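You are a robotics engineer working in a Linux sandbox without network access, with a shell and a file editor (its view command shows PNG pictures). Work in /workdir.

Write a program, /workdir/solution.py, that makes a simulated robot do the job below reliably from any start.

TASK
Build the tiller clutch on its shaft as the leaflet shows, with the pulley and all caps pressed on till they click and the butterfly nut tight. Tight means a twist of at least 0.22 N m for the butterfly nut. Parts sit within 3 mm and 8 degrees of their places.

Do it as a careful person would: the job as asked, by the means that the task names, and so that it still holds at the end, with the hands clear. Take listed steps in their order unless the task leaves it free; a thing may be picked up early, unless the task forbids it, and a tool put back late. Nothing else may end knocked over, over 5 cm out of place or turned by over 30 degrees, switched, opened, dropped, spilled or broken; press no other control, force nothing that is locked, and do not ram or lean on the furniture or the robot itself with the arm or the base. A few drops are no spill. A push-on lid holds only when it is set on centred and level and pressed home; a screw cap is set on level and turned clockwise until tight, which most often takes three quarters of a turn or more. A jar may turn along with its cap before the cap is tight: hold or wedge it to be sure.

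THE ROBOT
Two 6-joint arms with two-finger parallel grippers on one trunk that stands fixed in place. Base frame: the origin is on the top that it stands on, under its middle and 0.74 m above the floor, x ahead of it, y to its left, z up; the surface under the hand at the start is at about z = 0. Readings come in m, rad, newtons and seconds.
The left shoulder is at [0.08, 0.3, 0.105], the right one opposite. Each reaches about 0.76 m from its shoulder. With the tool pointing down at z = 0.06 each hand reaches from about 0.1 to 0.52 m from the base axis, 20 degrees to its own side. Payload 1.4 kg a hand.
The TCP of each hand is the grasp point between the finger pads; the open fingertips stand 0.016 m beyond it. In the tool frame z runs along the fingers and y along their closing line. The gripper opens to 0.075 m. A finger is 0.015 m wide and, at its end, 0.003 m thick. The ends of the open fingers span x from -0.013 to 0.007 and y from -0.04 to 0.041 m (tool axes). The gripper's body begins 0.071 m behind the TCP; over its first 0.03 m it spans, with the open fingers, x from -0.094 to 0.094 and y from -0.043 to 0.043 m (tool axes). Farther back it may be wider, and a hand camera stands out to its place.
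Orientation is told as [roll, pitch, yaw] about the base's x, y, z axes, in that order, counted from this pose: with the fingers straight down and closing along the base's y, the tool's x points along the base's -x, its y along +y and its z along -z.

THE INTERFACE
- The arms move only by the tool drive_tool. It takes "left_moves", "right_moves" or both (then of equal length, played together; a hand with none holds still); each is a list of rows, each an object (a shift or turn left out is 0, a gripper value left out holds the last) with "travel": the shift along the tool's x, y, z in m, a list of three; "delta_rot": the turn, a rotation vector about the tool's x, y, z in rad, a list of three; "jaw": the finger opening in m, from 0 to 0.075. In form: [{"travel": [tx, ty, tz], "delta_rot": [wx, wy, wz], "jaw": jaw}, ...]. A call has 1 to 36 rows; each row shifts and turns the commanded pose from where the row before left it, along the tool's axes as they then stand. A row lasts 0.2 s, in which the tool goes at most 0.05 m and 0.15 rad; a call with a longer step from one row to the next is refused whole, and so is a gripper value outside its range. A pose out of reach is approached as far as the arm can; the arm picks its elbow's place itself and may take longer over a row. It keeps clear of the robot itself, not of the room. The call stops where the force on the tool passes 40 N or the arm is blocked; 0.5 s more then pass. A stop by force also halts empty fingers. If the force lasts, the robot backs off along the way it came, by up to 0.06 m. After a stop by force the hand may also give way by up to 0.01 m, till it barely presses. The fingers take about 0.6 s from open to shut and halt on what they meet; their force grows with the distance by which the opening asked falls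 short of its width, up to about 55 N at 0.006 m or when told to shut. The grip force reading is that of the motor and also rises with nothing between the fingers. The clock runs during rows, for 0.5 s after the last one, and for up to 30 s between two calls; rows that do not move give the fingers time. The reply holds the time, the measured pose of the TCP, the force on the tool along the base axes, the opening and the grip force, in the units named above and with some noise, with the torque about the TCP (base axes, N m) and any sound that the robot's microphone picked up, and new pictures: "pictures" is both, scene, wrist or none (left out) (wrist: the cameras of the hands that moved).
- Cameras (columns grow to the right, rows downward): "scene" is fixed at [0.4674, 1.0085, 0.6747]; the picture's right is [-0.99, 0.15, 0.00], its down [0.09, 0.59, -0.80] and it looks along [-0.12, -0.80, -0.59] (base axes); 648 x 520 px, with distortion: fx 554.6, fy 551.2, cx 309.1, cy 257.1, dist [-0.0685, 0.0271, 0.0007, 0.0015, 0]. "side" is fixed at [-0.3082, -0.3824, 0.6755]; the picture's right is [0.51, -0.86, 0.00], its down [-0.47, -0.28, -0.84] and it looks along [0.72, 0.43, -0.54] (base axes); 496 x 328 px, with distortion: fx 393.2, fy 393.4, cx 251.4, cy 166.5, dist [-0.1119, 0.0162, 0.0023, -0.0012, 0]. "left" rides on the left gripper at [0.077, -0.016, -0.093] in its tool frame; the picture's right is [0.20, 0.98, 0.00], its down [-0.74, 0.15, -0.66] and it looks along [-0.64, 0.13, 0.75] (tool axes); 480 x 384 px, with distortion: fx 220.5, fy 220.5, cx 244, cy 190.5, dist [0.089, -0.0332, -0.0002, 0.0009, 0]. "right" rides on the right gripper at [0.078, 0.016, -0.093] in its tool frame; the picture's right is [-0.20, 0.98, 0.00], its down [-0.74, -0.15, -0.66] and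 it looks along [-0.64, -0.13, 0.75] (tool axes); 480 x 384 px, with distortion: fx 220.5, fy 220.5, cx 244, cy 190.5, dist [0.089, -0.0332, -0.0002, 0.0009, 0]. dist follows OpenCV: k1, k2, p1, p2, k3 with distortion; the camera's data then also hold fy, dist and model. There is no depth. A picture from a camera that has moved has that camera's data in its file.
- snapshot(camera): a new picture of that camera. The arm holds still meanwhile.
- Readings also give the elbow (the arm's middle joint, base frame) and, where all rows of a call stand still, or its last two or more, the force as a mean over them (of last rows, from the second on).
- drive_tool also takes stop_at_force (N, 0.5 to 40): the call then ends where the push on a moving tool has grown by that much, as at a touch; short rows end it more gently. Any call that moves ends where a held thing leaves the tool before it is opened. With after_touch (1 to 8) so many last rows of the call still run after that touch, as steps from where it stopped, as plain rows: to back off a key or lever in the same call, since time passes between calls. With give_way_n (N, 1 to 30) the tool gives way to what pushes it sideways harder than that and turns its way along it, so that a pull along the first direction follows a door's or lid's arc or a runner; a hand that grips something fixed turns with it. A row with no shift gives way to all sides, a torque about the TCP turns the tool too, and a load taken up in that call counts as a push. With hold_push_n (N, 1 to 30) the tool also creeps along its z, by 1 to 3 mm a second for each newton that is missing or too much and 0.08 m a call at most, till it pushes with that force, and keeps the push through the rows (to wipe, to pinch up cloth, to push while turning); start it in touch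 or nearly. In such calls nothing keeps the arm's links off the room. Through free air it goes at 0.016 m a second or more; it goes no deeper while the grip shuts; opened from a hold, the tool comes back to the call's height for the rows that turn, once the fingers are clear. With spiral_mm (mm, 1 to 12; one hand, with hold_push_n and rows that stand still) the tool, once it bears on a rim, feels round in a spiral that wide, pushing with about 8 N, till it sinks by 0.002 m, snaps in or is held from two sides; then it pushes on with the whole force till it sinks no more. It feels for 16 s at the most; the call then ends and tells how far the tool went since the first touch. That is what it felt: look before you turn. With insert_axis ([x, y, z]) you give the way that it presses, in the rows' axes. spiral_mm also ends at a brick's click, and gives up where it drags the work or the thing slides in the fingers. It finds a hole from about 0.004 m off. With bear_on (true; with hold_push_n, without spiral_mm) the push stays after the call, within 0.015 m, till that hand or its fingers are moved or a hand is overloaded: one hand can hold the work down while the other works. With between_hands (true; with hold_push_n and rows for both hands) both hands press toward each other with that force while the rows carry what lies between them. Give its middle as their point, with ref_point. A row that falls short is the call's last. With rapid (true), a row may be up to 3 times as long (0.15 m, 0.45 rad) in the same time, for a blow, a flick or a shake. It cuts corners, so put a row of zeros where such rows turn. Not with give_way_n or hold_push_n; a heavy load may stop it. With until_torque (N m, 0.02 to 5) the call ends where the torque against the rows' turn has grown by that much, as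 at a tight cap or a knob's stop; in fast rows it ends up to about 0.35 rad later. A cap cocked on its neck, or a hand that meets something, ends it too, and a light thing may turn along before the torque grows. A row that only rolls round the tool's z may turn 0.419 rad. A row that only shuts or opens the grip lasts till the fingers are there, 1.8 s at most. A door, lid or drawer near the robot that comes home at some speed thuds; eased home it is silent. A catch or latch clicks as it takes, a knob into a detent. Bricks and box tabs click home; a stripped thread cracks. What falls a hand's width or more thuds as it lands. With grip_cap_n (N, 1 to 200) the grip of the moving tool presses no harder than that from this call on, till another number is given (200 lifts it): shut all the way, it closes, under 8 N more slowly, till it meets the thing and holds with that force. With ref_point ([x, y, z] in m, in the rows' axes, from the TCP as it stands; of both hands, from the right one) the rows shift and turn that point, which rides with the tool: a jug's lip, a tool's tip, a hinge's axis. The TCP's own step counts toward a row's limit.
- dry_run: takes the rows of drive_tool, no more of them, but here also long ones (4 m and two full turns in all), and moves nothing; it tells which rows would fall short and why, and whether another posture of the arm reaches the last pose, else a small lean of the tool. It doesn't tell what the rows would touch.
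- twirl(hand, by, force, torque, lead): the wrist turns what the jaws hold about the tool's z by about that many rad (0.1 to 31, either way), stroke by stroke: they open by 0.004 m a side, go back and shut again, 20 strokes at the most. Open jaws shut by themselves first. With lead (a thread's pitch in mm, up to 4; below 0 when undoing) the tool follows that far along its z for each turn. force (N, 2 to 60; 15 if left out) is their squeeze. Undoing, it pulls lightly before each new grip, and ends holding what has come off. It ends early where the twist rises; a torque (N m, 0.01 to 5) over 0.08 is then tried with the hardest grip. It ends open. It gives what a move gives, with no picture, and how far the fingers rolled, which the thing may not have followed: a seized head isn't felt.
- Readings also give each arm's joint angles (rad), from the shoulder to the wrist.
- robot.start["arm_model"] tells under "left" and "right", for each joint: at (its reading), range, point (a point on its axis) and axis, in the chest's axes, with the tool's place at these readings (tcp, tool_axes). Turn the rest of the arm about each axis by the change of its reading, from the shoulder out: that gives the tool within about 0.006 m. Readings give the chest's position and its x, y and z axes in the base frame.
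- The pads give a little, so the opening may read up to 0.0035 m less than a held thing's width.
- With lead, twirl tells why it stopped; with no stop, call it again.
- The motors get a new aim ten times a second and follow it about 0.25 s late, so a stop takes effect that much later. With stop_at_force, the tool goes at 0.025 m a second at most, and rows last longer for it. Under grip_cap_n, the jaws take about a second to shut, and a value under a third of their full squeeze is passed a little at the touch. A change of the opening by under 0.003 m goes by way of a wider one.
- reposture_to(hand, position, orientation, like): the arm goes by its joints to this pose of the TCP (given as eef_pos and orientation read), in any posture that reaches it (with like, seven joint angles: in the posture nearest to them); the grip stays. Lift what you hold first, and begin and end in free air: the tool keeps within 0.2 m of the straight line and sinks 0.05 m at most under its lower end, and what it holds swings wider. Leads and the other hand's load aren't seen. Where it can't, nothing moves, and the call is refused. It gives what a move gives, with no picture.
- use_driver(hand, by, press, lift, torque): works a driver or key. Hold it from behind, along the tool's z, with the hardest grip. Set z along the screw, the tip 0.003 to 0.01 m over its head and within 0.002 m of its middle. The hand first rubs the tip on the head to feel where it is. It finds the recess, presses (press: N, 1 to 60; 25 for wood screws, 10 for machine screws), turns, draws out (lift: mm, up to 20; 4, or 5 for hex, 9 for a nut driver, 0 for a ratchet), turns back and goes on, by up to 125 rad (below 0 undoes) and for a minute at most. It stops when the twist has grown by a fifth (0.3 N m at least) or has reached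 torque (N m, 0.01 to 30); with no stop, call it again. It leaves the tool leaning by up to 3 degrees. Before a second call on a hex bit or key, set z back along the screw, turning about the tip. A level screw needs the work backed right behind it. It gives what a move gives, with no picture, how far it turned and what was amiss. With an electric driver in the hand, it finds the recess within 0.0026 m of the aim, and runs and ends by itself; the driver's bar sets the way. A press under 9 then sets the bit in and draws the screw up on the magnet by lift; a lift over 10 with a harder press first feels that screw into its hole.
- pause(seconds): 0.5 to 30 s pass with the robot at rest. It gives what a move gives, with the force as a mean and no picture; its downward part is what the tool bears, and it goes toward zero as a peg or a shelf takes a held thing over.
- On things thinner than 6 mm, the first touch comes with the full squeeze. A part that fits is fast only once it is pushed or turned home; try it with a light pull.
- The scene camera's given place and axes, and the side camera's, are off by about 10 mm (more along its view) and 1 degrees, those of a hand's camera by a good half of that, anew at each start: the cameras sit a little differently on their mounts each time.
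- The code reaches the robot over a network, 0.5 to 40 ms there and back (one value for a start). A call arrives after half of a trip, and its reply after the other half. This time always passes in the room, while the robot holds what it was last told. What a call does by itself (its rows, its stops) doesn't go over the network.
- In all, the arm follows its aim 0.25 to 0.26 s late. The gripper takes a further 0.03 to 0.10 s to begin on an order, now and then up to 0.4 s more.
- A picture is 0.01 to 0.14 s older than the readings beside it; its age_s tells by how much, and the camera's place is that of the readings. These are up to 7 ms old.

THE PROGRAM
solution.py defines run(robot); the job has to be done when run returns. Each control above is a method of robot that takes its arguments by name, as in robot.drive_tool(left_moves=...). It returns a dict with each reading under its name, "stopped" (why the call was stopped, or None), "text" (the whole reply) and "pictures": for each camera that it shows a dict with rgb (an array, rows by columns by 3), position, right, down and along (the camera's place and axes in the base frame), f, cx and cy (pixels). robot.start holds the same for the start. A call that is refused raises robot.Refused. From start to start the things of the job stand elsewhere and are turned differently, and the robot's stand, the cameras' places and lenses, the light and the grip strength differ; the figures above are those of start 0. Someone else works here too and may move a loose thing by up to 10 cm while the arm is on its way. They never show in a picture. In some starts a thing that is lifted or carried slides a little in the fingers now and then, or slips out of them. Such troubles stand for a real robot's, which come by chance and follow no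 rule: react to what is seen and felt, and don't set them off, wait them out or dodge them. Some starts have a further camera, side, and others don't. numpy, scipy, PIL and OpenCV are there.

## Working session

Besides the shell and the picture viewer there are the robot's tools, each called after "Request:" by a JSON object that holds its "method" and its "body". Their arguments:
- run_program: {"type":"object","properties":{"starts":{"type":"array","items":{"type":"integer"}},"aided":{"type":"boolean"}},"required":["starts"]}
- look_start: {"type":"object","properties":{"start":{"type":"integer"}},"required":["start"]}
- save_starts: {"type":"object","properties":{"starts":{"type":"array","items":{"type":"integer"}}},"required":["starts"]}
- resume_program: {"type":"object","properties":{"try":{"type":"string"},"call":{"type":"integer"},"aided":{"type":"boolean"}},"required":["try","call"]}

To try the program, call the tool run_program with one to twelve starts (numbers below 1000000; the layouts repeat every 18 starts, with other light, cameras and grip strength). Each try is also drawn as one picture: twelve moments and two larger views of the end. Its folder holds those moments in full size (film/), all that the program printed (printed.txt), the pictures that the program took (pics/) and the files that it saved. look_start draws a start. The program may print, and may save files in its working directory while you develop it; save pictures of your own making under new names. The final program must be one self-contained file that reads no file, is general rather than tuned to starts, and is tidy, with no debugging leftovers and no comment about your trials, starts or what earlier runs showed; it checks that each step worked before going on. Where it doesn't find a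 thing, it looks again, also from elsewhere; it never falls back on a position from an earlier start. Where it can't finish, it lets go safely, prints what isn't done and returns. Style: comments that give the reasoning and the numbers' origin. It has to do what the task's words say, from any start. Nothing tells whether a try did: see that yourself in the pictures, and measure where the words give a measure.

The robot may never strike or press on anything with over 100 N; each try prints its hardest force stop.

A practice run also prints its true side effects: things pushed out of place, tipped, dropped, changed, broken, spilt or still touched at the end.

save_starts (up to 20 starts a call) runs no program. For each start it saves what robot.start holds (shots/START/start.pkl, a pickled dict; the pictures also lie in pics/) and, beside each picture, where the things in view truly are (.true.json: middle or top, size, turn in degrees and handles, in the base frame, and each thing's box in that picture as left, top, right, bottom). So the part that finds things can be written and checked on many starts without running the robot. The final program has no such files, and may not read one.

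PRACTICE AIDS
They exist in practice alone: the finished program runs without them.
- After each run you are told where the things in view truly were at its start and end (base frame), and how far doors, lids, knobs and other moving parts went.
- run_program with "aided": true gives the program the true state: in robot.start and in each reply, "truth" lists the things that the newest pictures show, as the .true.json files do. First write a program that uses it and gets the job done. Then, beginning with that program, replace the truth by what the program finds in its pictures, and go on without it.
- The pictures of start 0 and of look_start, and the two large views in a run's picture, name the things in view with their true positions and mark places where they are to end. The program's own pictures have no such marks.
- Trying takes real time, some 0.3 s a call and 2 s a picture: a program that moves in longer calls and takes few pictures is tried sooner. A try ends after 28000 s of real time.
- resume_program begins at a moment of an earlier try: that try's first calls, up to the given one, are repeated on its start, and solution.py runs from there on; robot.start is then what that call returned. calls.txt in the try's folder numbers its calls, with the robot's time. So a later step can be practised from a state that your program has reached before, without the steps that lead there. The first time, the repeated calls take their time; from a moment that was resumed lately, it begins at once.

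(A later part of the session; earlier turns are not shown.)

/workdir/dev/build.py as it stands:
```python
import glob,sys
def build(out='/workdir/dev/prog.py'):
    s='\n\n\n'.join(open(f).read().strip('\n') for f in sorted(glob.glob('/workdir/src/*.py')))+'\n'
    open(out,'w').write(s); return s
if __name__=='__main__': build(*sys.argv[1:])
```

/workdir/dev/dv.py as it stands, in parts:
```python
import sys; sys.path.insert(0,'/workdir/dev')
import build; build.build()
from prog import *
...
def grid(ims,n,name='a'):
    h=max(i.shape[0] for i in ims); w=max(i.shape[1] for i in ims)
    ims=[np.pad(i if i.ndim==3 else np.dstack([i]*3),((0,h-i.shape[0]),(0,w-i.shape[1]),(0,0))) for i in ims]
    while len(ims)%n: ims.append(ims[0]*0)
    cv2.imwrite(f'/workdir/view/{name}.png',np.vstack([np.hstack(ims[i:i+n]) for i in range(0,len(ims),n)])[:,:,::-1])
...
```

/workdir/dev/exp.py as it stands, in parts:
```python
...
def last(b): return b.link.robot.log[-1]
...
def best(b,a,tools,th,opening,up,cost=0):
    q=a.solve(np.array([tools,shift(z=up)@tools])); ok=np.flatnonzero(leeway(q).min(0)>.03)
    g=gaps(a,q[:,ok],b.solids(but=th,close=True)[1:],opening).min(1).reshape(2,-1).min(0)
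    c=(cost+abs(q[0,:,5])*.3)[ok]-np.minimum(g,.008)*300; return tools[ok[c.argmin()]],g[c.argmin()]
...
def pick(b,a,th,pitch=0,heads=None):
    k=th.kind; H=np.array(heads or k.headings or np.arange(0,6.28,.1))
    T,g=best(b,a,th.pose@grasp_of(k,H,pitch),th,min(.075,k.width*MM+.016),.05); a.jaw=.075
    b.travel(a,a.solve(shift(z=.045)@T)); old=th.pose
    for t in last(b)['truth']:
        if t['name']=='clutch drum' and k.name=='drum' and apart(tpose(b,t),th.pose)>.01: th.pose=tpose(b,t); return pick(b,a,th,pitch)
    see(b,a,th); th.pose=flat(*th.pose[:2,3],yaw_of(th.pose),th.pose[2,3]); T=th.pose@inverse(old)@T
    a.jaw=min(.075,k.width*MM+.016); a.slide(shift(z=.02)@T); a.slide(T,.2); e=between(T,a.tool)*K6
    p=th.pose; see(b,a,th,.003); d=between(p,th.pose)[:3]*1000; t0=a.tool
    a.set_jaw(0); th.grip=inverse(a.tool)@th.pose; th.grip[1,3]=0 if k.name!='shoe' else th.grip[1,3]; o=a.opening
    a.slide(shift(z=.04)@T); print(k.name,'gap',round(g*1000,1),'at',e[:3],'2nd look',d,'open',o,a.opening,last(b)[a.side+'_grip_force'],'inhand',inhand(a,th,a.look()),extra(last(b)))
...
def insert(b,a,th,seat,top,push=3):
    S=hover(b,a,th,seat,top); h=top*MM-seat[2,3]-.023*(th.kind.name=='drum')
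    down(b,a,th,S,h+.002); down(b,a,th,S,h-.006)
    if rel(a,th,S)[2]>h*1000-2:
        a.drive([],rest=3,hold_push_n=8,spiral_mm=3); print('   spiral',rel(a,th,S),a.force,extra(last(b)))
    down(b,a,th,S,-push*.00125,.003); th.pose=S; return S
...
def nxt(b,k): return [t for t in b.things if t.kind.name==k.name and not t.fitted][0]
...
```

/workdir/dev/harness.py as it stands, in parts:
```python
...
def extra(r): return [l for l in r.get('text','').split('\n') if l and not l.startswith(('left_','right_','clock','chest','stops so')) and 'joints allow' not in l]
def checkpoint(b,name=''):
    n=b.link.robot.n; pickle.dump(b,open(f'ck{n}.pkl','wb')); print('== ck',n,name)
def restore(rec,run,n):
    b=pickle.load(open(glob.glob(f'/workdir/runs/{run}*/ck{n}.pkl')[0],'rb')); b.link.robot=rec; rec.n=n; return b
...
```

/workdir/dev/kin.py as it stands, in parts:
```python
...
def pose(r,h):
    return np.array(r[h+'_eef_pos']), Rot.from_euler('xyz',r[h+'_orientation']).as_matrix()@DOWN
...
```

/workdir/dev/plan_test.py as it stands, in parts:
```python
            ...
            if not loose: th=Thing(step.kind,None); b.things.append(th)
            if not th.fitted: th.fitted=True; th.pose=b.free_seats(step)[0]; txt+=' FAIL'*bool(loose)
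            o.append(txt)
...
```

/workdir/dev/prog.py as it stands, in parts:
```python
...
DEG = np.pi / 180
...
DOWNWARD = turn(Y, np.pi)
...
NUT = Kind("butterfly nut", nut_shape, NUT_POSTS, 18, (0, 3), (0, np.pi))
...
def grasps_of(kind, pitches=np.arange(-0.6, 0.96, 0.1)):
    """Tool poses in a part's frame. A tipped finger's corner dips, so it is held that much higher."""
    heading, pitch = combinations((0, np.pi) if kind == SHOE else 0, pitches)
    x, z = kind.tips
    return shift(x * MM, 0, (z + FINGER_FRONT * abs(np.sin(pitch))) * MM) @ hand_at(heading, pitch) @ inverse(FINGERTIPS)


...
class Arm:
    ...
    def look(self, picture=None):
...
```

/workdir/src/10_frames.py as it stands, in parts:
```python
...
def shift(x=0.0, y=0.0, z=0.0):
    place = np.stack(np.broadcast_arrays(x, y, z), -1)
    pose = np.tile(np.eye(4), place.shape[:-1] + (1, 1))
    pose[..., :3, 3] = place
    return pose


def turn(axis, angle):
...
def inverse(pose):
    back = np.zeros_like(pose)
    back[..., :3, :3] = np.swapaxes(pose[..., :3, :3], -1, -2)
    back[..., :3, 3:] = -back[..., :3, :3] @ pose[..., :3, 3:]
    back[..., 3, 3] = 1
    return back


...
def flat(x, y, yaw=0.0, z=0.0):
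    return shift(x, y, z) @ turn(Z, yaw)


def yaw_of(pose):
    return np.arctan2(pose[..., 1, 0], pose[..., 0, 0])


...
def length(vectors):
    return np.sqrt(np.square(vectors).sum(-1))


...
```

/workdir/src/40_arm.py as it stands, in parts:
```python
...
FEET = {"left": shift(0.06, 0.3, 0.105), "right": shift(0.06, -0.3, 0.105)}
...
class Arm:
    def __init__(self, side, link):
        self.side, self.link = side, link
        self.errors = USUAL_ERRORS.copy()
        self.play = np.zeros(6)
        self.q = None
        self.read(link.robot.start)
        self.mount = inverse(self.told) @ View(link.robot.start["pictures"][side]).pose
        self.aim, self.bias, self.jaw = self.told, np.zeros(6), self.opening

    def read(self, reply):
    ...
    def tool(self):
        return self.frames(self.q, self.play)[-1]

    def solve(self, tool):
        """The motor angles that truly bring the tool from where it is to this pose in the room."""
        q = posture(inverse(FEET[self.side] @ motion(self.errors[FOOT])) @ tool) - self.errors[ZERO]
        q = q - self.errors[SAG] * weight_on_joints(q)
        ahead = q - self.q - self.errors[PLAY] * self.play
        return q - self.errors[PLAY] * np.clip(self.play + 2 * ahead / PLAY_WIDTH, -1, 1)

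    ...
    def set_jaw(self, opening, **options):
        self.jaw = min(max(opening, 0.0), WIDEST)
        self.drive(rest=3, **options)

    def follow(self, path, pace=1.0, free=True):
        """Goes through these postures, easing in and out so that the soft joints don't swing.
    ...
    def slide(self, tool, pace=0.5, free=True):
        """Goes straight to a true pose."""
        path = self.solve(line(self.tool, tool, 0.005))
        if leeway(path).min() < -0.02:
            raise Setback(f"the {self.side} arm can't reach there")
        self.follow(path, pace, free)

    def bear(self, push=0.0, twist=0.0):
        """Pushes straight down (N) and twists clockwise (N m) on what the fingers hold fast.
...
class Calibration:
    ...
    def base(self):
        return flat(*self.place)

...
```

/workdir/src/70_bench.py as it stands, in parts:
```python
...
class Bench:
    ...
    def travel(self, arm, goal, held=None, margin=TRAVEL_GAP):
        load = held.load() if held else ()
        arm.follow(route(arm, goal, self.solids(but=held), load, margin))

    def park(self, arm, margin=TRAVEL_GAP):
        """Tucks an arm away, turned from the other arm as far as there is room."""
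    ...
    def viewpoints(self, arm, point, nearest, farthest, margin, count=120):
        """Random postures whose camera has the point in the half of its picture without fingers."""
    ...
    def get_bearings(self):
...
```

```bash
cd /workdir/dev; sed -i 's/th.fitted=True; th.pose=b.free_seats(step)\[0\];/th.pose=b.free_seats(step)[0]; th.fitted=True;/' plan_test.py; export OMP_NUM_THREADS=1; (python3 plan_test.py  5 6 7 8 10 11 > /tmp/a.txt &  sleep 2; python3 plan_test.py 12 13 14 15 16 17 > /tmp/b.txt; wait); cat /tmp/a.txt /tmp/b.txt
```

```text
5 2 shoe r0.2(1.0+1.4) | shoe r0.2(1.2+1.9) | shoe r0.3(1.2+2.2) | pin r0.1(0.9+1.4) | pin r0.2(1.0+1.5) | pin | thru r0.3(1.5+1.9) | bear r0.2(1.0+1.6) | drum r0.3(1.2+1.6) | pull r0.2(1.0+1.8) | top r0.2(1.4+1.9) | butt r0.4(1.4+1.7) | thre
6 3 shoe l0.2(1.1+1.4) | shoe r0.2(1.1+2.0) | shoe l0.2(1.1+2.1) | pin l0.2(1.0+1.4) | pin l0.1(1.0+1.5) | pin l0.2(1.8+1.7) | thru l0.3(1.4+1.9) | bear l0.2(1.0+1.7) | drum l0.3(1.1+1.7) | pull l0.2(1.0+1.8) | top l0.2(1.4+2.0) | butt r0.3(1.2+1.8) | thre r0.3(1.0+2.0)
7 3 shoe r0.3(1.1+1.4) | shoe r0.0(1.2+2.0) | shoe r0.4(1.3+2.4) | pin r0.2(1.0+1.5) | pin r0.1(0.9+1.5) | pin r0.4(1.2+1.6) | thru r0.3(1.4+2.0) | bear r0.5(1.6+1.9) | drum r0.3(1.1+1.7) | pull r0.7(2.6+2.4) | top r0.3(1.4+1.9) | butt r0.2(1.1+1.7) | thre r0.3(1.1+1.9)
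8 3 shoe l0.3(1.4+1.4) | shoe l0.4(1.3+2.7) | shoe r0.0(0.9+inf)>7> r0.7(2.1+3.4) | pin l0.4(1.2+1.7) | pin l0.3(1.3+2.1) | pin l0.7(2.0+2.8) | thru l0.4(1.5+2.1) | bear l0.5(1.3+2.1) | drum l0.7(2.3+2.3) | pull l0.6 NOPICK FAIL | top l0.4(1.5+2.3) | butt l0.1(2.1+inf)>4> l0.4(1.2+2.2) | thre l0.5(1.6+2.2)
10 2 shoe r0.3(1.2+1.3) | shoe l0.5(1.5+2.4) | shoe r0.1(2.2+2.0) | pin r0.3(1.3+1.5) | pin r0.4(1.4+1.6) | pin r0.2(4.3+1.7) | thru r0.4(1.6+1.8) | bear r0.2(1.4+1.7) | drum r0.3(1.1+1.6) | pull r0.2(1.0+1.8) | top r0.2(1.4+1.9) | butt r0.2(1.0+1.6) | thre
11 4 shoe l0.3(1.1+1.3) | shoe l0.2(1.1+1.9) | shoe r0.3(1.8+inf)>4> l0.1(1.0+2.0) | pin l0.2(0.9+1.4) | pin l0.1(0.9+1.6) | pin l0.0(0.9+1.6) | thru l0.3(1.4+2.0) | bear r0.3(1.0+1.8) | drum r0.4(1.2+1.7) | pull r0.3(1.0+1.8) | top l0.2(1.3+2.0) | butt l0.4(1.6+1.8) | thre l0.2(1.0+1.9)
12 3 shoe l0.2(1.1+1.5) | shoe r0.4(1.2+2.9) | shoe l0.4(2.2+2.0) | pin l0.2(1.0+1.6) | pin l0.2(1.0+1.6) | pin l0.1(1.4+1.7) | thru l0.4(1.6+1.8) | bear l0.4(2.3+1.8) | drum l0.4(1.4+1.8) | pull l0.7(2.1+2.4) | top l0.3(1.4+2.0) | butt l0.6 NOPICK FAIL | thre l0.6 NOPICK FAIL
13 2 shoe l0.2(1.0+1.5) | shoe l0.3(1.1+2.3) | shoe l0.1(1.7+2.1) | pin l0.1(1.0+1.4) | pin l0.2(1.0+1.6) | pin l0.4(1.3+1.7) | thru l0.3(1.1+1.9) | bear r0.8(2.7+2.8) | drum l0.3(1.1+1.6) | pull l0.2(1.0+1.8) | top l0.4(1.2+2.0) | butt l0.2(1.3+1.6) | thre l0.3(1.2+1.8)
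14 4 shoe r0.1(1.1+1.2) | shoe r0.5(1.7+2.1) | shoe l0.3(1.1+inf)>4> r0.1(1.1+1.9) | pin r0.2(1.0+1.4) | pin r0.4(1.2+1.7) | pin l0.7(2.8+2.3) | thru r0.3(1.4+2.0) | bear r0.2(1.0+1.7) | drum r0.3(1.1+1.6) | pull r0.2(1.0+1.8) | top r0.2(1.4+1.9) | butt r0.3(1.4+1.6) | thre r0.4(1.5+1.9)
15 2 shoe r0.3(1.0+1.5) | shoe l0.3(1.1+2.2) | shoe r0.4(1.2+2.7) | pin l0.4(1.2+1.6) | pin l0.3(1.1+1.8) | pin l0.3(1.3+1.9) | thru l0.4(1.5+1.9) | bear l0.4(1.2+1.9) | drum l0.6(1.8+2.1) | pull r0.8(2.8+2.7) | top l0.4(1.5+2.1) | butt r0.4(1.2+2.0) | thre l0.6 NOPICK FAIL
16 2 shoe r0.2(1.1+1.3) | shoe r0.3(1.0+2.1) | shoe r0.4(1.4+2.4) | pin r0.4(1.3+1.6) | pin | pin | thru r0.3(1.4+2.0) | bear r0.3(1.1+1.7) | drum r0.6(1.7+2.0) | pull r0.4(1.4+1.8) | top r0.2(1.3+2.0) | butt r0.3(1.1+1.7) | thre r0.3(1.0+1.9)
17 3 shoe r0.3(1.1+1.5) | shoe l0.2(1.7+1.9) | shoe r0.4(1.4+2.7) | pin l0.2(1.0+1.6) | pin l0.3(1.2+1.7) | pin l0.3(1.5+1.8) | thru l0.3(1.4+1.9) | bear l0.3(1.0+1.8) | drum l0.4(1.3+1.7) | pull l0.8(2.8+2.7) | top l0.3(1.4+2.0) | butt r0.5(1.6+2.1) | thre r0.6(2.0+2.3)
```

```bash
cd /workdir && cat > solution.py <<'E'
import sys; sys.path.insert(0,'/workdir/dev')
from harness import *
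@guarded
def run(rec):
    b=Bench(rec); b.get_bearings(); checkpoint(b); V=[]
    T={(t['name'],tuple(t['centre'])) for r in rec.log for t in r.get('truth',[]) if 'leaflet' not in t['name'] and not t['name'].endswith('washer')}
    T=[np.array(t[1]) for t in T]; b.random.shuffle(T)
    for a in b.arms:
        for c in T[:9]:
            if (c[1]>0)!=(a.side=='left'): continue
            q=b.viewpoints(a,c,.17,.35,.02)
            if not len(q): print('no view',c); continue
            try: b.travel(a,q[length(q-a.q).argmin()]); a.look()
            except Setback as e: print(e)
        b.park(a)
    checkpoint(b)
E
sed -i 's/^import build; build.build()$/import build\nif "solution" not in " ".join(f.filename for f in __import__("traceback").extract_stack()): build.build()/' dev/dv.py; head -4 dev/dv.py
sed -i 's/            print(arm.side, np.round(between(self.base, fit.pose).*$/            print(round(fit.score, 2), end=" ")/' src/70_bench.py; python3 dev/build.py
```

```text
import sys; sys.path.insert(0,'/workdir/dev')
import build
if "solution" not in " ".join(f.filename for f in __import__("traceback").extract_stack()): build.build()
from prog import *
```

Request:
{"method": "run_program", "body": {"starts": [36,37,38,40,42,43,44,46,48,50,51,52], "aided": true}}

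```text
start 36: the program ran to its end; ended at 171 s after 66 calls; force stops 0; side effects: none; picture: runs/026_start36/film.png
truly, at the start (base frame, m): clutch shoe middle [0.228, 0.119, 0.007], turned 10.0 degrees; clutch shoe middle [0.301, 0.343, 0.007], turned 174.0 degrees; clutch shoe middle [0.548, 0.53, 0.007], turned 116.0 degrees; thrust washer middle [0.64, 0.325, 0.023], turned -156.0 degrees; bearing sleeve middle [0.486, 0.332, 0.014], turned -54.0 degrees; clutch drum middle [0.288, 0.031, 0.025], turned 44.0 degrees; top washer middle [0.589, 0.302, 0.023], turned -156.0 degrees; pin cap middle [0.476, 0.106, 0.005], turned -154.0 degrees; pin cap middle [0.516, 0.22, 0.005], turned 112.0 degrees; belt pulley middle [0.359, -0.108, 0.009], turned -26.0 degrees; butterfly nut middle [0.261, 0.202, 0.011], turned -66.0 degrees; thread cap middle [0.17, -0.077, 0.007], turned 132.0 degrees; washer peg board middle [0.614, 0.313, 0.014], turned -156.0 degrees; clutch leaflet middle [0.667, 0.038, 0.133], turned -125.0 degrees
truly, at the end (base frame, m): clutch shoe middle [0.228, 0.119, 0.007], turned 10.0 degrees; clutch shoe middle [0.301, 0.343, 0.007], turned 174.0 degrees; clutch shoe middle [0.548, 0.53, 0.007], turned 116.0 degrees; thrust washer middle [0.64, 0.325, 0.023], turned -156.0 degrees; bearing sleeve middle [0.486, 0.332, 0.014], turned -54.0 degrees; clutch drum middle [0.288, 0.031, 0.025], turned 44.0 degrees; top washer middle [0.589, 0.302, 0.023], turned -156.0 degrees; pin cap middle [0.476, 0.106, 0.005], turned -154.0 degrees; pin cap middle [0.397, -0.01, 0.005], turned 56.0 degrees; pin cap middle [0.516, 0.22, 0.005], turned 112.0 degrees; belt pulley middle [0.359, -0.108, 0.009], turned -26.0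 degrees; butterfly nut middle [0.261, 0.202, 0.011], turned -66.0 degrees; thread cap middle [0.17, -0.077, 0.007], turned 132.0 degrees
leaflet 0.561966163524683 {'scene': np.float64(0.543473493966191), 'side': np.float64(0.5849003578829464)}
0.68 0.75 0.66 0.67 0.7 0.66 0.66 0.57 0.33 0.29 0.29 0.66 0.7 0.64 0.68 0.68 0.68 0.64 0.7 == ck 46 
== ck 66 
{'drive_tool': (38, 118), 'snapshot': (28, 38)} cpu 21

start 37: the program ran to its end; ended at 125 s after 60 calls; force stops 0; side effects: none; picture: runs/026_start37/film.png
truly, at the start (base frame, m): clutch shoe middle [0.375, 0.142, 0.007], turned -49.0 degrees; clutch shoe middle [0.138, -0.01, 0.007], turned 151.0 degrees; clutch shoe middle [0.089, -0.118, 0.007], turned 13.0 degrees; thrust washer middle [0.147, 0.075, 0.023], turned 0.0 degrees; bearing sleeve middle [0.742, 0.019, 0.014], turned 156.0 degrees; clutch drum middle [0.572, -0.158, 0.025], turned 153.0 degrees; top washer middle [0.203, 0.076, 0.023], turned 0.0 degrees; pin cap middle [0.521, 0.125, 0.005], turned -118.0 degrees; pin cap middle [0.079, 0.1, 0.005], turned -161.0 degrees; pin cap middle [0.226, 0.02, 0.005], turned -106.0 degrees; belt pulley middle [0.455, -0.099, 0.009], turned 109.0 degrees; butterfly nut middle [0.333, -0.113, 0.011], turned -77.0 degrees; thread cap middle [0.635, 0.156, 0.007], turned 98.0 degrees; clutch leaflet middle [0.386, 0.332, 0.133], turned -6.0 degrees; washer peg board middle [0.175, 0.076, 0.014], turned 0.0 degrees
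truly, at the end (base frame, m): clutch shoe middle [0.375, 0.142, 0.007], turned -49.0 degrees; clutch shoe middle [0.138, -0.01, 0.007], turned 151.0 degrees; clutch shoe middle [0.089, -0.118, 0.007], turned 13.0 degrees; thrust washer middle [0.147, 0.075, 0.023], turned 0.0 degrees; bearing sleeve middle [0.742, 0.019, 0.014], turned 156.0 degrees; clutch drum middle [0.572, -0.158, 0.025], turned 153.0 degrees; top washer middle [0.203, 0.076, 0.023], turned 0.0 degrees; pin cap middle [0.521, 0.125, 0.005], turned -118.0 degrees; pin cap middle [0.079, 0.1, 0.005], turned -161.0 degrees; pin cap middle [0.226, 0.02, 0.005], turned -106.0 degrees; belt pulley middle [0.455, -0.099, 0.009], turned 109.0 degrees; butterfly nut middle [0.333, -0.113, 0.011], turned -77.0 degrees; thread cap middle [0.635, 0.156, 0.007], turned 98.0 degrees; clutch leaflet middle [0.386, 0.332, 0.133], turned -6.0 degrees; washer peg board middle [0.175, 0.076, 0.014], turned 0.0 degrees
leaflet 0.45680357062298316 {'scene': np.float64(0.7068868487265768), 'side': np.float64(0.6911232968984012)}
0.34 0.31 0.74 0.75 0.67 0.7 0.7 0.68 0.65 0.68 0.68 0.76 0.71 0.73 0.66 0.61 0.68 0.65 == ck 40 
== ck 60 
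{'drive_tool': (33, 85), 'snapshot': (27, 39)} cpu 9

start 38: the program ran to its end; ended at 123 s after 56 calls; force stops 0; side effects: none; picture: runs/026_start38/film.png
truly, at the start (base frame, m): clutch shoe middle [0.231, -0.186, 0.007], turned -136.0 degrees; clutch shoe middle [0.095, -0.044, 0.007], turned 162.0 degrees; clutch shoe middle [0.269, -0.006, 0.007], turned 125.0 degrees; thrust washer middle [0.328, 0.064, 0.023], turned -52.0 degrees; bearing sleeve middle [0.416, -0.021, 0.014], turned 75.0 degrees; clutch drum middle [0.59, -0.27, 0.025], turned 120.0 degrees; top washer middle [0.363, 0.02, 0.023], turned -52.0 degrees; pin cap middle [0.356, -0.284, 0.005], turned 175.0 degrees; pin cap middle [0.515, -0.201, 0.005], turned -161.0 degrees; pin cap middle [0.228, -0.06, 0.005], turned -6.0 degrees; belt pulley middle [0.469, -0.361, 0.009], turned 134.0 degrees; butterfly nut middle [0.334, -0.061, 0.011], turned 19.0 degrees; thread cap middle [0.658, -0.391, 0.007], turned 101.0 degrees; washer peg board middle [0.345, 0.042, 0.014], turned -52.0 degrees; clutch leaflet middle [0.586, 0.035, 0.133], turned -49.0 degrees
truly, at the end (base frame, m): clutch shoe middle [0.231, -0.186, 0.007], turned -136.0 degrees; clutch shoe middle [0.095, -0.044, 0.007], turned 162.0 degrees; clutch shoe middle [0.269, -0.006, 0.007], turned 125.0 degrees; thrust washer middle [0.328, 0.064, 0.023], turned -52.0 degrees; bearing sleeve middle [0.416, -0.021, 0.014], turned 75.0 degrees; clutch drum middle [0.59, -0.27, 0.025], turned 120.0 degrees; top washer middle [0.363, 0.02, 0.023], turned -52.0 degrees; pin cap middle [0.356, -0.284, 0.005], turned 175.0 degrees; pin cap middle [0.515, -0.201, 0.005], turned -161.0 degrees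; pin cap middle [0.228, -0.06, 0.005], turned -6.0 degrees; belt pulley middle [0.469, -0.361, 0.009], turned 134.0 degrees; butterfly nut middle [0.334, -0.061, 0.011], turned 19.0 degrees; thread cap middle [0.658, -0.391, 0.007], turned 101.0 degrees
leaflet 0.29788359949144266 {'scene': np.float64(0.7846068929555335)}
0.7 0.76 0.7 0.76 0.71 0.74 0.66 0.73 0.67 0.62 0.7 0.68 0.59 0.67 0.61 0.61 == ck 36 
== ck 56 
{'drive_tool': (31, 81), 'snapshot': (25, 36)} cpu 9

start 40: the program ran to its end; ended at 128 s after 57 calls; force stops 0; side effects: none; picture: runs/026_start40/film.png
truly, at the start (base frame, m): clutch shoe middle [0.284, 0.216, 0.007], turned 61.0 degrees; clutch shoe middle [0.144, 0.291, 0.007], turned 177.0 degrees; clutch shoe middle [0.341, 0.36, 0.007], turned 178.0 degrees; thrust washer middle [0.399, 0.248, 0.023], turned -94.0 degrees; bearing sleeve middle [0.223, 0.157, 0.014], turned -23.0 degrees; clutch drum middle [0.327, -0.175, 0.025], turned -142.0 degrees; top washer middle [0.395, 0.193, 0.023], turned -94.0 degrees; pin cap middle [0.385, 0.353, 0.005], turned 172.0 degrees; pin cap middle [0.468, 0.221, 0.005], turned -34.0 degrees; pin cap middle [0.381, -0.058, 0.005], turned -39.0 degrees; belt pulley middle [0.389, -0.35, 0.009], turned -102.0 degrees; butterfly nut middle [0.188, -0.102, 0.011], turned -80.0 degrees; thread cap middle [0.216, -0.324, 0.007], turned -164.0 degrees; washer peg board middle [0.397, 0.22, 0.014], turned -94.0 degrees; clutch leaflet middle [0.609, 0.08, 0.133], turned -92.0 degrees
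truly, at the end (base frame, m): clutch shoe middle [0.284, 0.216, 0.007], turned 61.0 degrees; clutch shoe middle [0.144, 0.291, 0.007], turned 177.0 degrees; clutch shoe middle [0.341, 0.36, 0.007], turned 178.0 degrees; thrust washer middle [0.399, 0.248, 0.023], turned -94.0 degrees; bearing sleeve middle [0.223, 0.157, 0.014], turned -23.0 degrees; clutch drum middle [0.327, -0.175, 0.025], turned -142.0 degrees; top washer middle [0.395, 0.193, 0.023], turned -94.0 degrees; pin cap middle [0.385, 0.353, 0.005], turned 172.0 degrees; pin cap middle [0.468, 0.221, 0.005], turned -34.0 degrees; belt pulley middle [0.389, -0.35, 0.009], turned -102.0 degrees; butterfly nut middle [0.188, -0.102, 0.011], turned -80.0 degrees; thread cap middle [0.216, -0.324, 0.007], turned -164.0 degrees; washer peg board middle [0.397, 0.22, 0.014], turned -94.0 degrees
leaflet 0.34735611901767016 {'scene': np.float64(0.6435336021658695), 'side': np.float64(0.692477283817468)}
0.66 0.69 0.67 0.66 0.66 0.67 0.7 0.63 0.55 0.6 0.59 0.57 0.59 0.59 0.6 0.63 == ck 37 
== ck 57 
{'drive_tool': (32, 84), 'snapshot': (25, 32)} cpu 10

start 42: the program ran to its end; ended at 116 s after 56 calls; force stops 0; side effects: none; picture: runs/026_start42/film.png
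truly, at the start (base frame, m): clutch shoe middle [0.4, -0.097, 0.007], turned 90.0 degrees; clutch shoe middle [0.436, 0.342, 0.007], turned 26.0 degrees; clutch shoe middle [0.225, 0.24, 0.007], turned -42.0 degrees; thrust washer middle [0.442, 0.255, 0.023], turned -93.0 degrees; bearing sleeve middle [0.085, -0.096, 0.014], turned 52.0 degrees; clutch drum middle [0.14, 0.098, 0.025], turned 76.0 degrees; top washer middle [0.439, 0.199, 0.023], turned -93.0 degrees; pin cap middle [0.374, 0.132, 0.005], turned -10.0 degrees; pin cap middle [0.335, 0.172, 0.005], turned 174.0 degrees; pin cap middle [0.195, 0.393, 0.005], turned 120.0 degrees; belt pulley middle [0.242, -0.101, 0.009], turned 86.0 degrees; butterfly nut middle [0.325, -0.152, 0.011], turned -45.0 degrees; thread cap middle [0.347, -0.303, 0.007], turned -48.0 degrees; washer peg board middle [0.44, 0.227, 0.014], turned -93.0 degrees; clutch leaflet middle [0.596, 0.104, 0.133], turned -88.0 degrees
truly, at the end (base frame, m): clutch shoe middle [0.4, -0.097, 0.007], turned 90.0 degrees; clutch shoe middle [0.436, 0.342, 0.007], turned 26.0 degrees; clutch shoe middle [0.225, 0.24, 0.007], turned -42.0 degrees; thrust washer middle [0.442, 0.255, 0.023], turned -93.0 degrees; bearing sleeve middle [0.085, -0.096, 0.014], turned 52.0 degrees; clutch drum middle [0.14, 0.098, 0.025], turned 76.0 degrees; top washer middle [0.439, 0.199, 0.023], turned -93.0 degrees; pin cap middle [0.374, 0.132, 0.005], turned -10.0 degrees; pin cap middle [0.335, 0.172, 0.005], turned 174.0 degrees; pin cap middle [0.195, 0.393, 0.005], turned 120.0 degrees; belt pulley middle [0.242, -0.101, 0.009], turned 86.0 degrees; butterfly nut middle [0.325, -0.152, 0.011], turned -45.0 degrees; thread cap middle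 [0.347, -0.303, 0.007], turned -48.0 degrees; washer peg board middle [0.44, 0.227, 0.014], turned -93.0 degrees
leaflet 0.2069116951762766 {'scene': np.float64(0.7566068334742485)}
0.76 0.69 0.73 0.67 0.77 0.69 0.68 0.61 0.69 0.68 0.54 0.58 0.71 0.61 0.61 0.65 == ck 36 
== ck 56 
{'drive_tool': (31, 81), 'snapshot': (25, 35)} cpu 9

start 43: the program ran to its end; ended at 4 s after 1 calls; force stops 0; side effects: none; picture: runs/026_start43/film.png
truly, at the start (base frame, m): clutch shoe middle [0.185, 0.115, 0.007], turned -62.0 degrees; clutch shoe middle [0.458, -0.057, 0.007], turned -168.0 degrees; clutch shoe middle [0.219, -0.187, 0.007], turned 150.0 degrees; thrust washer middle [0.256, 0.064, 0.023], turned -32.0 degrees; bearing sleeve middle [0.597, -0.162, 0.014], turned -72.0 degrees; clutch drum middle [0.533, -0.254, 0.025], turned -44.0 degrees; top washer middle [0.303, 0.034, 0.023], turned -32.0 degrees; pin cap middle [0.26, -0.225, 0.005], turned -99.0 degrees; pin cap middle [0.175, -0.147, 0.005], turned -164.0 degrees; pin cap middle [0.413, 0.029, 0.005], turned -105.0 degrees; belt pulley middle [0.696, -0.284, 0.009], turned 58.0 degrees; butterfly nut middle [0.32, -0.329, 0.011], turned 63.0 degrees; thread cap middle [0.535, -0.394, 0.007], turned 176.0 degrees; washer peg board middle [0.279, 0.049, 0.014], turned -32.0 degrees; clutch leaflet middle [0.62, 0.026, 0.133], turned -47.0 degrees
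truly, at the end (base frame, m): clutch shoe middle [0.185, 0.115, 0.007], turned -62.0 degrees; clutch shoe middle [0.458, -0.057, 0.007], turned -168.0 degrees; clutch shoe middle [0.219, -0.187, 0.007], turned 150.0 degrees; thrust washer middle [0.256, 0.064, 0.023], turned -32.0 degrees; bearing sleeve middle [0.597, -0.162, 0.014], turned -72.0 degrees; clutch drum middle [0.533, -0.254, 0.025], turned -44.0 degrees; top washer middle [0.303, 0.034, 0.023], turned -32.0 degrees; pin cap middle [0.26, -0.225, 0.005], turned -99.0 degrees; pin cap middle [0.175, -0.147, 0.005], turned -164.0 degrees; pin cap middle [0.413, 0.029, 0.005], turned -105.0 degrees; belt pulley middle [0.696, -0.284, 0.009], turned 58.0 degrees; butterfly nut middle [0.32, -0.329, 0.011], turned 63.0 degrees; thread cap middle [0.535, -0.394, 0.007], turned 176.0 degrees; washer peg board middle [0.279, 0.049, 0.014], turned -32.0 degrees; clutch leaflet middle [0.62, 0.026, 0.133], turned -47.0 degrees
leaflet 0.29592837008877076 {'scene': np.float64(0.7335940869923142), 'side': np.float64(0.4142855212952563)}
point(b); V=[]
                  ~~~~~~~~~~~~~~^^
  File "/workdir/dev/prog.py", line 1188, in get_bearings
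    self.park(arm, 0.035)
    ~~~~~~~~~^^^^^^^^^^^^
  File "/workdir/dev/prog.py", line 1156, in park
    self.travel(arm, goal, margin=margin)
    ~~~~~~~~~~~^^^^^^^^^^^^^^^^^^^^^^^^^^
  File "/workdir/dev/prog.py", line 1147, in travel
    arm.follow(route(arm, goal, self.solids(but=held), load, margin))
    ~~~~~~~~~~^^^^^^^^^^^^^^^^^^^^^^^^^^^^^^^^^^^^^^^^^^^^^^^^^^^^^^^
  File "/workdir/dev/prog.py", line 702, in follow
    stopped = self.drive(aims[batch])
  File "/workdir/dev/prog.py", line 675, in drive
    reply = self.link.call("drive_tool", **{f"{self.side}_moves": rows}, **options)
  File "/workdir/dev/prog.py", line 776, in call
    raise Setback(f"{name} was refused: {refusal}") from refusal
prog.Setback: drive_tool was refused: 0.0751 is not a number from 0 to 0.075

{} cpu 5

start 44: the program ran to its end; ended at 116 s after 57 calls; force stops 0; side effects: none; picture: runs/026_start44/film.png
truly, at the start (base frame, m): clutch shoe middle [0.14, 0.036, 0.007], turned -129.0 degrees; clutch shoe middle [0.33, -0.022, 0.007], turned 41.0 degrees; clutch shoe middle [0.194, -0.179, 0.007], turned -154.0 degrees; thrust washer middle [0.261, 0.138, 0.023], turned -19.0 degrees; bearing sleeve middle [0.413, 0.199, 0.014], turned -31.0 degrees; clutch drum middle [0.664, 0.156, 0.025], turned 144.0 degrees; top washer middle [0.314, 0.12, 0.023], turned -19.0 degrees; pin cap middle [0.5, -0.124, 0.005], turned 72.0 degrees; pin cap middle [0.394, -0.007, 0.005], turned -170.0 degrees; pin cap middle [0.394, 0.116, 0.005], turned -34.0 degrees; belt pulley middle [0.695, 0.03, 0.009], turned -119.0 degrees; butterfly nut middle [0.538, 0.174, 0.011], turned 93.0 degrees; thread cap middle [0.465, -0.097, 0.007], turned -79.0 degrees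; clutch leaflet middle [0.473, 0.358, 0.133], turned -2.0 degrees; washer peg board middle [0.288, 0.129, 0.014], turned -19.0 degrees
truly, at the end (base frame, m): clutch shoe middle [0.14, 0.036, 0.007], turned -129.0 degrees; clutch shoe middle [0.33, -0.022, 0.007], turned 41.0 degrees; clutch shoe middle [0.194, -0.179, 0.007], turned -154.0 degrees; thrust washer middle [0.261, 0.138, 0.023], turned -19.0 degrees; bearing sleeve middle [0.413, 0.199, 0.014], turned -31.0 degrees; clutch drum middle [0.664, 0.156, 0.025], turned 144.0 degrees; top washer middle [0.314, 0.12, 0.023], turned -19.0 degrees; pin cap middle [0.5, -0.124, 0.005], turned 72.0 degrees; pin cap middle [0.394, -0.007, 0.005], turned -170.0 degrees; pin cap middle [0.394, 0.116, 0.005], turned -34.0 degrees; belt pulley middle [0.695, 0.03, 0.009], turned -119.0 degrees; butterfly nut middle [0.538, 0.174, 0.011], turned 93.0 degrees; thread cap middle [0.465, -0.097, 0.007], turned -79.0 degrees; clutch leaflet middle [0.473, 0.358, 0.133], turned -2.0 degrees; washer peg board middle [0.288, 0.129, 0.014], turned -19.0 degrees
leaflet 0.4402639278467151 {'scene': np.float64(0.726699075342549), 'side': np.float64(0.7126307721258226)}
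0.63 0.68 0.67 0.63 0.44 0.66 0.61 0.58 0.68 0.65 0.66 0.67 0.7 0.66 0.66 0.64 == ck 37 
== ck 57 
{'drive_tool': (32, 79), 'snapshot': (25, 37)} cpu 8

start 46: the program ran to its end; ended at 130 s after 60 calls; force stops 0; side effects: none; picture: runs/026_start46/film.png
truly, at the start (base frame, m): clutch shoe middle [0.225, 0.02, 0.007], turned -59.0 degrees; clutch shoe middle [0.545, 0.079, 0.007], turned 150.0 degrees; clutch shoe middle [0.475, -0.134, 0.007], turned 13.0 degrees; thrust washer middle [0.448, 0.007, 0.023], turned -93.0 degrees; bearing sleeve middle [0.164, -0.256, 0.014], turned 19.0 degrees; clutch drum middle [0.338, -0.374, 0.025], turned 65.0 degrees; top washer middle [0.445, -0.049, 0.023], turned -93.0 degrees; pin cap middle [0.353, -0.089, 0.005], turned -59.0 degrees; pin cap middle [0.535, -0.155, 0.005], turned 80.0 degrees; pin cap middle [0.502, -0.042, 0.005], turned -17.0 degrees; belt pulley middle [0.19, -0.414, 0.009], turned 74.0 degrees; butterfly nut middle [0.492, -0.307, 0.011], turned 156.0 degrees; clutch leaflet middle [0.668, -0.197, 0.133], turned -92.0 degrees; washer peg board middle [0.446, -0.021, 0.014], turned -93.0 degrees
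truly, at the end (base frame, m): clutch shoe middle [0.225, 0.02, 0.007], turned -59.0 degrees; clutch shoe middle [0.545, 0.079, 0.007], turned 150.0 degrees; clutch shoe middle [0.475, -0.134, 0.007], turned 13.0 degrees; thrust washer middle [0.448, 0.007, 0.023], turned -93.0 degrees; bearing sleeve middle [0.164, -0.256, 0.014], turned 19.0 degrees; clutch drum middle [0.338, -0.374, 0.025], turned 65.0 degrees; top washer middle [0.445, -0.049, 0.023], turned -93.0 degrees; pin cap middle [0.353, -0.089, 0.005], turned -59.0 degrees; pin cap middle [0.535, -0.155, 0.005], turned 80.0 degrees; pin cap middle [0.502, -0.042, 0.005], turned -17.0 degrees; belt pulley middle [0.19, -0.414, 0.009], turned 74.0 degrees; butterfly nut middle [0.492, -0.307, 0.011], turned 156.0 degrees; thread cap middle [0.289, -0.599, 0.007], turned -83.0 degrees
leaflet 0.5287430528281392 {'scene': np.float64(0.7158706620834107), 'side': np.float64(0.7271503517748215)}
0.27 0.73 0.78 0.72 0.79 0.63 0.67 0.7 0.71 0.7 0.68 0.58 0.63 0.64 0.67 0.58 0.71 == ck 40 
== ck 60 
{'drive_tool': (34, 86), 'snapshot': (26, 34)} cpu 9

start 48: the program ran to its end; ended at 4 s after 1 calls; force stops 0; side effects: none; picture: runs/026_start48/film.png
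truly, at the start (base frame, m): clutch shoe middle [0.428, -0.103, 0.007], turned 24.0 degrees; clutch shoe middle [0.274, -0.03, 0.007], turned -119.0 degrees; clutch shoe middle [0.078, 0.09, 0.007], turned 76.0 degrees; thrust washer middle [0.234, 0.184, 0.023], turned 12.0 degrees; bearing sleeve middle [0.475, 0.139, 0.014], turned -176.0 degrees; clutch drum middle [0.567, 0.158, 0.025], turned 107.0 degrees; top washer middle [0.289, 0.196, 0.023], turned 12.0 degrees; pin cap middle [0.462, 0.198, 0.005], turned -16.0 degrees; pin cap middle [0.341, -0.057, 0.005], turned 52.0 degrees; pin cap middle [0.016, -0.078, 0.005], turned -130.0 degrees; belt pulley middle [0.683, 0.231, 0.009], turned -111.0 degrees; butterfly nut middle [0.497, -0.067, 0.011], turned 121.0 degrees; thread cap middle [0.741, 0.003, 0.007], turned -30.0 degrees; clutch leaflet middle [0.378, 0.375, 0.133], turned -2.0 degrees; washer peg board middle [0.262, 0.19, 0.014], turned 12.0 degrees
truly, at the end (base frame, m): clutch shoe middle [0.428, -0.103, 0.007], turned 24.0 degrees; clutch shoe middle [0.274, -0.03, 0.007], turned -119.0 degrees; clutch shoe middle [0.078, 0.09, 0.007], turned 76.0 degrees; thrust washer middle [0.234, 0.184, 0.023], turned 12.0 degrees; bearing sleeve middle [0.475, 0.139, 0.014], turned -176.0 degrees; clutch drum middle [0.567, 0.158, 0.025], turned 107.0 degrees; top washer middle [0.289, 0.196, 0.023], turned 12.0 degrees; pin cap middle [0.462, 0.198, 0.005], turned -16.0 degrees; pin cap middle [0.341, -0.057, 0.005], turned 52.0 degrees; pin cap middle [0.016, -0.078, 0.005], turned -130.0 degrees; belt pulley middle [0.683, 0.231, 0.009], turned -111.0 degrees; butterfly nut middle [0.497, -0.067, 0.011], turned 121.0 degrees; thread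 cap middle [0.741, 0.003, 0.007], turned -30.0 degrees; clutch leaflet middle [0.378, 0.375, 0.133], turned -2.0 degrees; washer peg board middle [0.262, 0.19, 0.014], turned 12.0 degrees
leaflet 0.3505479840264804 {'scene': np.float64(0.6846817992364774), 'side': np.float64(0.7204750804066191)}
point(b); V=[]
                  ~~~~~~~~~~~~~~^^
  File "/workdir/dev/prog.py", line 1188, in get_bearings
    self.park(arm, 0.035)
    ~~~~~~~~~^^^^^^^^^^^^
  File "/workdir/dev/prog.py", line 1156, in park
    self.travel(arm, goal, margin=margin)
    ~~~~~~~~~~~^^^^^^^^^^^^^^^^^^^^^^^^^^
  File "/workdir/dev/prog.py", line 1147, in travel
    arm.follow(route(arm, goal, self.solids(but=held), load, margin))
    ~~~~~~~~~~^^^^^^^^^^^^^^^^^^^^^^^^^^^^^^^^^^^^^^^^^^^^^^^^^^^^^^^
  File "/workdir/dev/prog.py", line 702, in follow
    stopped = self.drive(aims[batch])
  File "/workdir/dev/prog.py", line 675, in drive
    reply = self.link.call("drive_tool", **{f"{self.side}_moves": rows}, **options)
  File "/workdir/dev/prog.py", line 776, in call
    raise Setback(f"{name} was refused: {refusal}") from refusal
prog.Setback: drive_tool was refused: 0.0751 is not a number from 0 to 0.075

{} cpu 4

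start 50: the program ran to its end; ended at 125 s after 58 calls; force stops 0; side effects: none; picture: runs/026_start50/film.png
truly, at the start (base frame, m): clutch shoe middle [0.144, -0.162, 0.007], turned -103.0 degrees; clutch shoe middle [0.26, -0.089, 0.007], turned 140.0 degrees; clutch shoe middle [0.092, -0.058, 0.007], turned -59.0 degrees; thrust washer middle [0.327, 0.008, 0.023], turned -58.0 degrees; bearing sleeve middle [0.443, -0.512, 0.014], turned 131.0 degrees; clutch drum middle [0.508, -0.187, 0.025], turned -32.0 degrees; top washer middle [0.356, -0.04, 0.023], turned -58.0 degrees; pin cap middle [0.033, 0.06, 0.005], turned 126.0 degrees; pin cap middle [0.449, -0.034, 0.005], turned -132.0 degrees; pin cap middle [0.427, -0.059, 0.005], turned -50.0 degrees; belt pulley middle [0.241, -0.312, 0.009], turned -104.0 degrees; butterfly nut middle [0.539, -0.377, 0.011], turned -129.0 degrees; thread cap middle [0.599, -0.391, 0.007], turned 48.0 degrees; washer peg board middle [0.342, -0.016, 0.014], turned -58.0 degrees; clutch leaflet middle [0.646, -0.047, 0.133], turned -44.0 degrees
truly, at the end (base frame, m): clutch shoe middle [0.144, -0.162, 0.007], turned -103.0 degrees; clutch shoe middle [0.26, -0.089, 0.007], turned 140.0 degrees; clutch shoe middle [0.092, -0.058, 0.007], turned -59.0 degrees; thrust washer middle [0.327, 0.008, 0.023], turned -58.0 degrees; bearing sleeve middle [0.443, -0.512, 0.014], turned 131.0 degrees; clutch drum middle [0.508, -0.187, 0.025], turned -32.0 degrees; top washer middle [0.356, -0.04, 0.023], turned -58.0 degrees; pin cap middle [0.033, 0.06, 0.005], turned 126.0 degrees; pin cap middle [0.449, -0.034, 0.005], turned -132.0 degrees; pin cap middle [0.427, -0.059, 0.005],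 turned -50.0 degrees; belt pulley middle [0.241, -0.312, 0.009], turned -104.0 degrees; butterfly nut middle [0.539, -0.377, 0.011], turned -129.0 degrees; thread cap middle [0.599, -0.391, 0.007], turned 48.0 degrees
leaflet 0.546213454094486 {'scene': np.float64(0.739964960012539), 'side': np.float64(0.46977748960564847)}
0.19 0.64 0.59 0.63 0.61 0.53 0.67 0.68 0.68 0.64 0.7 0.62 0.57 0.68 0.61 0.62 0.64 == ck 39 
== ck 58 
{'drive_tool': (32, 90), 'snapshot': (26, 35)} cpu 9

start 51: the program ran to its end; ended at 127 s after 57 calls; force stops 0; side effects: none; picture: runs/026_start51/film.png
truly, at the start (base frame, m): clutch shoe middle [0.377, -0.121, 0.007], turned 27.0 degrees; clutch shoe middle [0.217, -0.094, 0.007], turned -74.0 degrees; clutch shoe middle [0.221, 0.025, 0.007], turned -114.0 degrees; thrust washer middle [0.292, 0.144, 0.023], turned 4.0 degrees; bearing sleeve middle [0.291, 0.05, 0.014], turned -96.0 degrees; clutch drum middle [0.613, 0.109, 0.025], turned -36.0 degrees; top washer middle [0.348, 0.148, 0.023], turned 4.0 degrees; pin cap middle [0.442, 0.122, 0.005], turned -109.0 degrees; pin cap middle [0.133, -0.027, 0.005], turned 155.0 degrees; pin cap middle [0.512, 0.162, 0.005], turned -69.0 degrees; belt pulley middle [0.697, -0.191, 0.009], turned 75.0 degrees; butterfly nut middle [0.451, -0.16, 0.011], turned 4.0 degrees; thread cap middle [0.78, -0.044, 0.007], turned -103.0 degrees; washer peg board middle [0.32, 0.146, 0.014], turned 4.0 degrees; clutch leaflet middle [0.544, 0.318, 0.133], turned 1.0 degrees
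truly, at the end (base frame, m): clutch shoe middle [0.377, -0.121, 0.007], turned 27.0 degrees; clutch shoe middle [0.217, -0.094, 0.007], turned -74.0 degrees; clutch shoe middle [0.221, 0.025, 0.007], turned -114.0 degrees; thrust washer middle [0.292, 0.144, 0.023], turned 4.0 degrees; bearing sleeve middle [0.291, 0.05, 0.014], turned -96.0 degrees; clutch drum middle [0.613, 0.109, 0.025], turned -36.0 degrees; top washer middle [0.348, 0.148, 0.023], turned 4.0 degrees; pin cap middle [0.442, 0.122, 0.005], turned -109.0 degrees; pin cap middle [0.133, -0.027, 0.005], turned 155.0 degrees; pin cap middle [0.512, 0.162, 0.005], turned -69.0 degrees; belt pulley middle [0.697, -0.191, 0.009], turned 75.0 degrees; butterfly nut middle [0.451, -0.16, 0.011], turned 4.0 degrees; thread cap middle [0.78, -0.044, 0.007], turned -103.0 degrees; washer peg board middle [0.32, 0.146, 0.014], turned 4.0 degrees; clutch leaflet middle [0.544, 0.318, 0.133], turned 1.0 degrees
leaflet 0.4240240358480567 {'scene': np.float64(0.7820450110832938), 'side': np.float64(0.7222229459245485)}
0.74 0.73 0.6 0.64 0.75 0.65 0.73 0.62 0.67 0.65 0.67 0.7 0.57 0.73 0.69 0.72 == ck 37 
== ck 57 
{'drive_tool': (32, 88), 'snapshot': (25, 38)} cpu 9

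start 52: the program ran to its end; ended at 129 s after 58 calls; force stops 0; side effects: none; picture: runs/026_start52/film.png
truly, at the start (base frame, m): clutch shoe middle [0.23, 0.133, 0.007], turned 92.0 degrees; clutch shoe middle [0.129, 0.145, 0.007], turned -39.0 degrees; clutch shoe middle [0.129, 0.026, 0.007], turned -97.0 degrees; thrust washer middle [0.275, 0.002, 0.023], turned -47.0 degrees; bearing sleeve middle [0.41, -0.047, 0.014], turned 39.0 degrees; clutch drum middle [0.62, -0.389, 0.025], turned -59.0 degrees; top washer middle [0.313, -0.039, 0.023], turned -47.0 degrees; pin cap middle [0.215, -0.25, 0.005], turned -99.0 degrees; pin cap middle [0.14, -0.18, 0.005], turned 54.0 degrees; pin cap middle [0.385, 0.089, 0.005], turned 50.0 degrees; belt pulley middle [0.555, -0.134, 0.009], turned -179.0 degrees; butterfly nut middle [0.532, -0.324, 0.011], turned -16.0 degrees; thread cap middle [0.455, -0.281, 0.007], turned -130.0 degrees; washer peg board middle [0.294, -0.018, 0.014], turned -47.0 degrees; clutch leaflet middle [0.571, 0.094, 0.133], turned -43.0 degrees
truly, at the end (base frame, m): clutch shoe middle [0.23, 0.133, 0.007], turned 92.0 degrees; clutch shoe middle [0.129, 0.145, 0.007], turned -39.0 degrees; clutch shoe middle [0.129, 0.026, 0.007], turned -97.0 degrees; thrust washer middle [0.275, 0.002, 0.023], turned -47.0 degrees; bearing sleeve middle [0.41, -0.047, 0.014], turned 39.0 degrees; clutch drum middle [0.62, -0.389, 0.025], turned -59.0 degrees; top washer middle [0.313, -0.039, 0.023], turned -47.0 degrees; pin cap middle [0.215, -0.25, 0.005], turned -99.0 degrees; pin cap middle [0.14, -0.18, 0.005], turned 54.0 degrees; pin cap middle [0.385, 0.089, 0.005], turned 50.0 degrees; belt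 pulley middle [0.555, -0.134, 0.009], turned -179.0 degrees; butterfly nut middle [0.532, -0.324, 0.011], turned -16.0 degrees; thread cap middle [0.455, -0.281, 0.007], turned -130.0 degrees
leaflet 0.25624535049217334 {'scene': np.float64(0.7808963526526378)}
0.66 0.71 0.74 0.69 0.74 0.73 0.65 0.67 0.67 0.71 0.64 0.72 0.64 0.54 0.71 0.71 == ck 38 
== ck 58 
{'drive_tool': (33, 95), 'snapshot': (25, 34)} cpu 9
```

```bash
cd /workdir && sed -i 's/self.told, np.zeros(6), self.opening/self.told, np.zeros(6), WIDEST/' src/40_arm.py && python3 - <<'E'
s=open('/workdir/dev/exp.py').read()
s=s.replace("close=True)[1:]","close=True)").replace("H=np.array(heads or k.headings or np.arange(0,6.28,.1))","H=np.array(heads or k.alike)").replace("th.pose@grasp_of(k,H,pitch)","th.pose@turn(Z,H)@grasps_of(k,[pitch])[0]")
open('/workdir/dev/exp.py','w').write(s)
E
python3 dev/build.py; cat > solution.py <<'E'
import sys; sys.path.insert(0,'/workdir/dev')
from exp import *
def rep(b,a,th,t): print(t,(inverse(b.base)@a.tool@th.grip)[:3,3]*1000,round(yaw_of(a.tool@th.grip)/DEG),a.force,a.torque,a.opening,extra(last(b)),[(t['centre'],t['yaw'],t['tilt']) for t in last(b)['truth'] if 'nut' in t['name']])
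@guarded
def run(rec):
    b=restore(rec,'020',374); l,r=b.arms; a=r; th=nxt(b,NUT); th.kind=NUT
    pick(b,a,th,0); th.pose=flat(.29,-.11,-1.06); T=th.pose@inverse(th.grip); a.slide(shift(z=.03)@T); a.slide(shift(z=-.002)@T,.2,False); a.bear(); a.set_jaw(.04); a.slide(shift(z=.06)@T); b.park(a)
    a=l; pick(b,a,th,.3); checkpoint(b)
    rad=np.arctan2(*(b.base-FEET['left'])[1::-1,3]); head=yaw_of(inverse(th.grip)@DOWNWARD)
    at=lambda z,h: flat(*b.base[:2,3],rad+h-head,z)@inverse(th.grip)
    b.travel(a,a.solve(at(.14,1.4)),th); a.slide(at(.13,1.4),.2); rep(b,a,th,'hover'); a.look()
    a.slide(at(.118,1.4),.1,False); rep(b,a,th,'peck'); checkpoint(b)
    for k in range(4):
        z=(a.tool@th.grip)[2,3]; a.slide(at(z-.007,1.4),.1,False); rep(b,a,th,'down')
    checkpoint(b); a.look()
    for h in np.arange(1.1,-1.4,-.3):
        z=(a.tool@th.grip)[2,3]; a.follow(a.solve(at(z-.003,np.linspace(h+.25,h,6))),.5,False); rep(b,a,th,'turn')
    checkpoint(b); a.look(); grid(IM,6)
E
```

```text
(no output)
```

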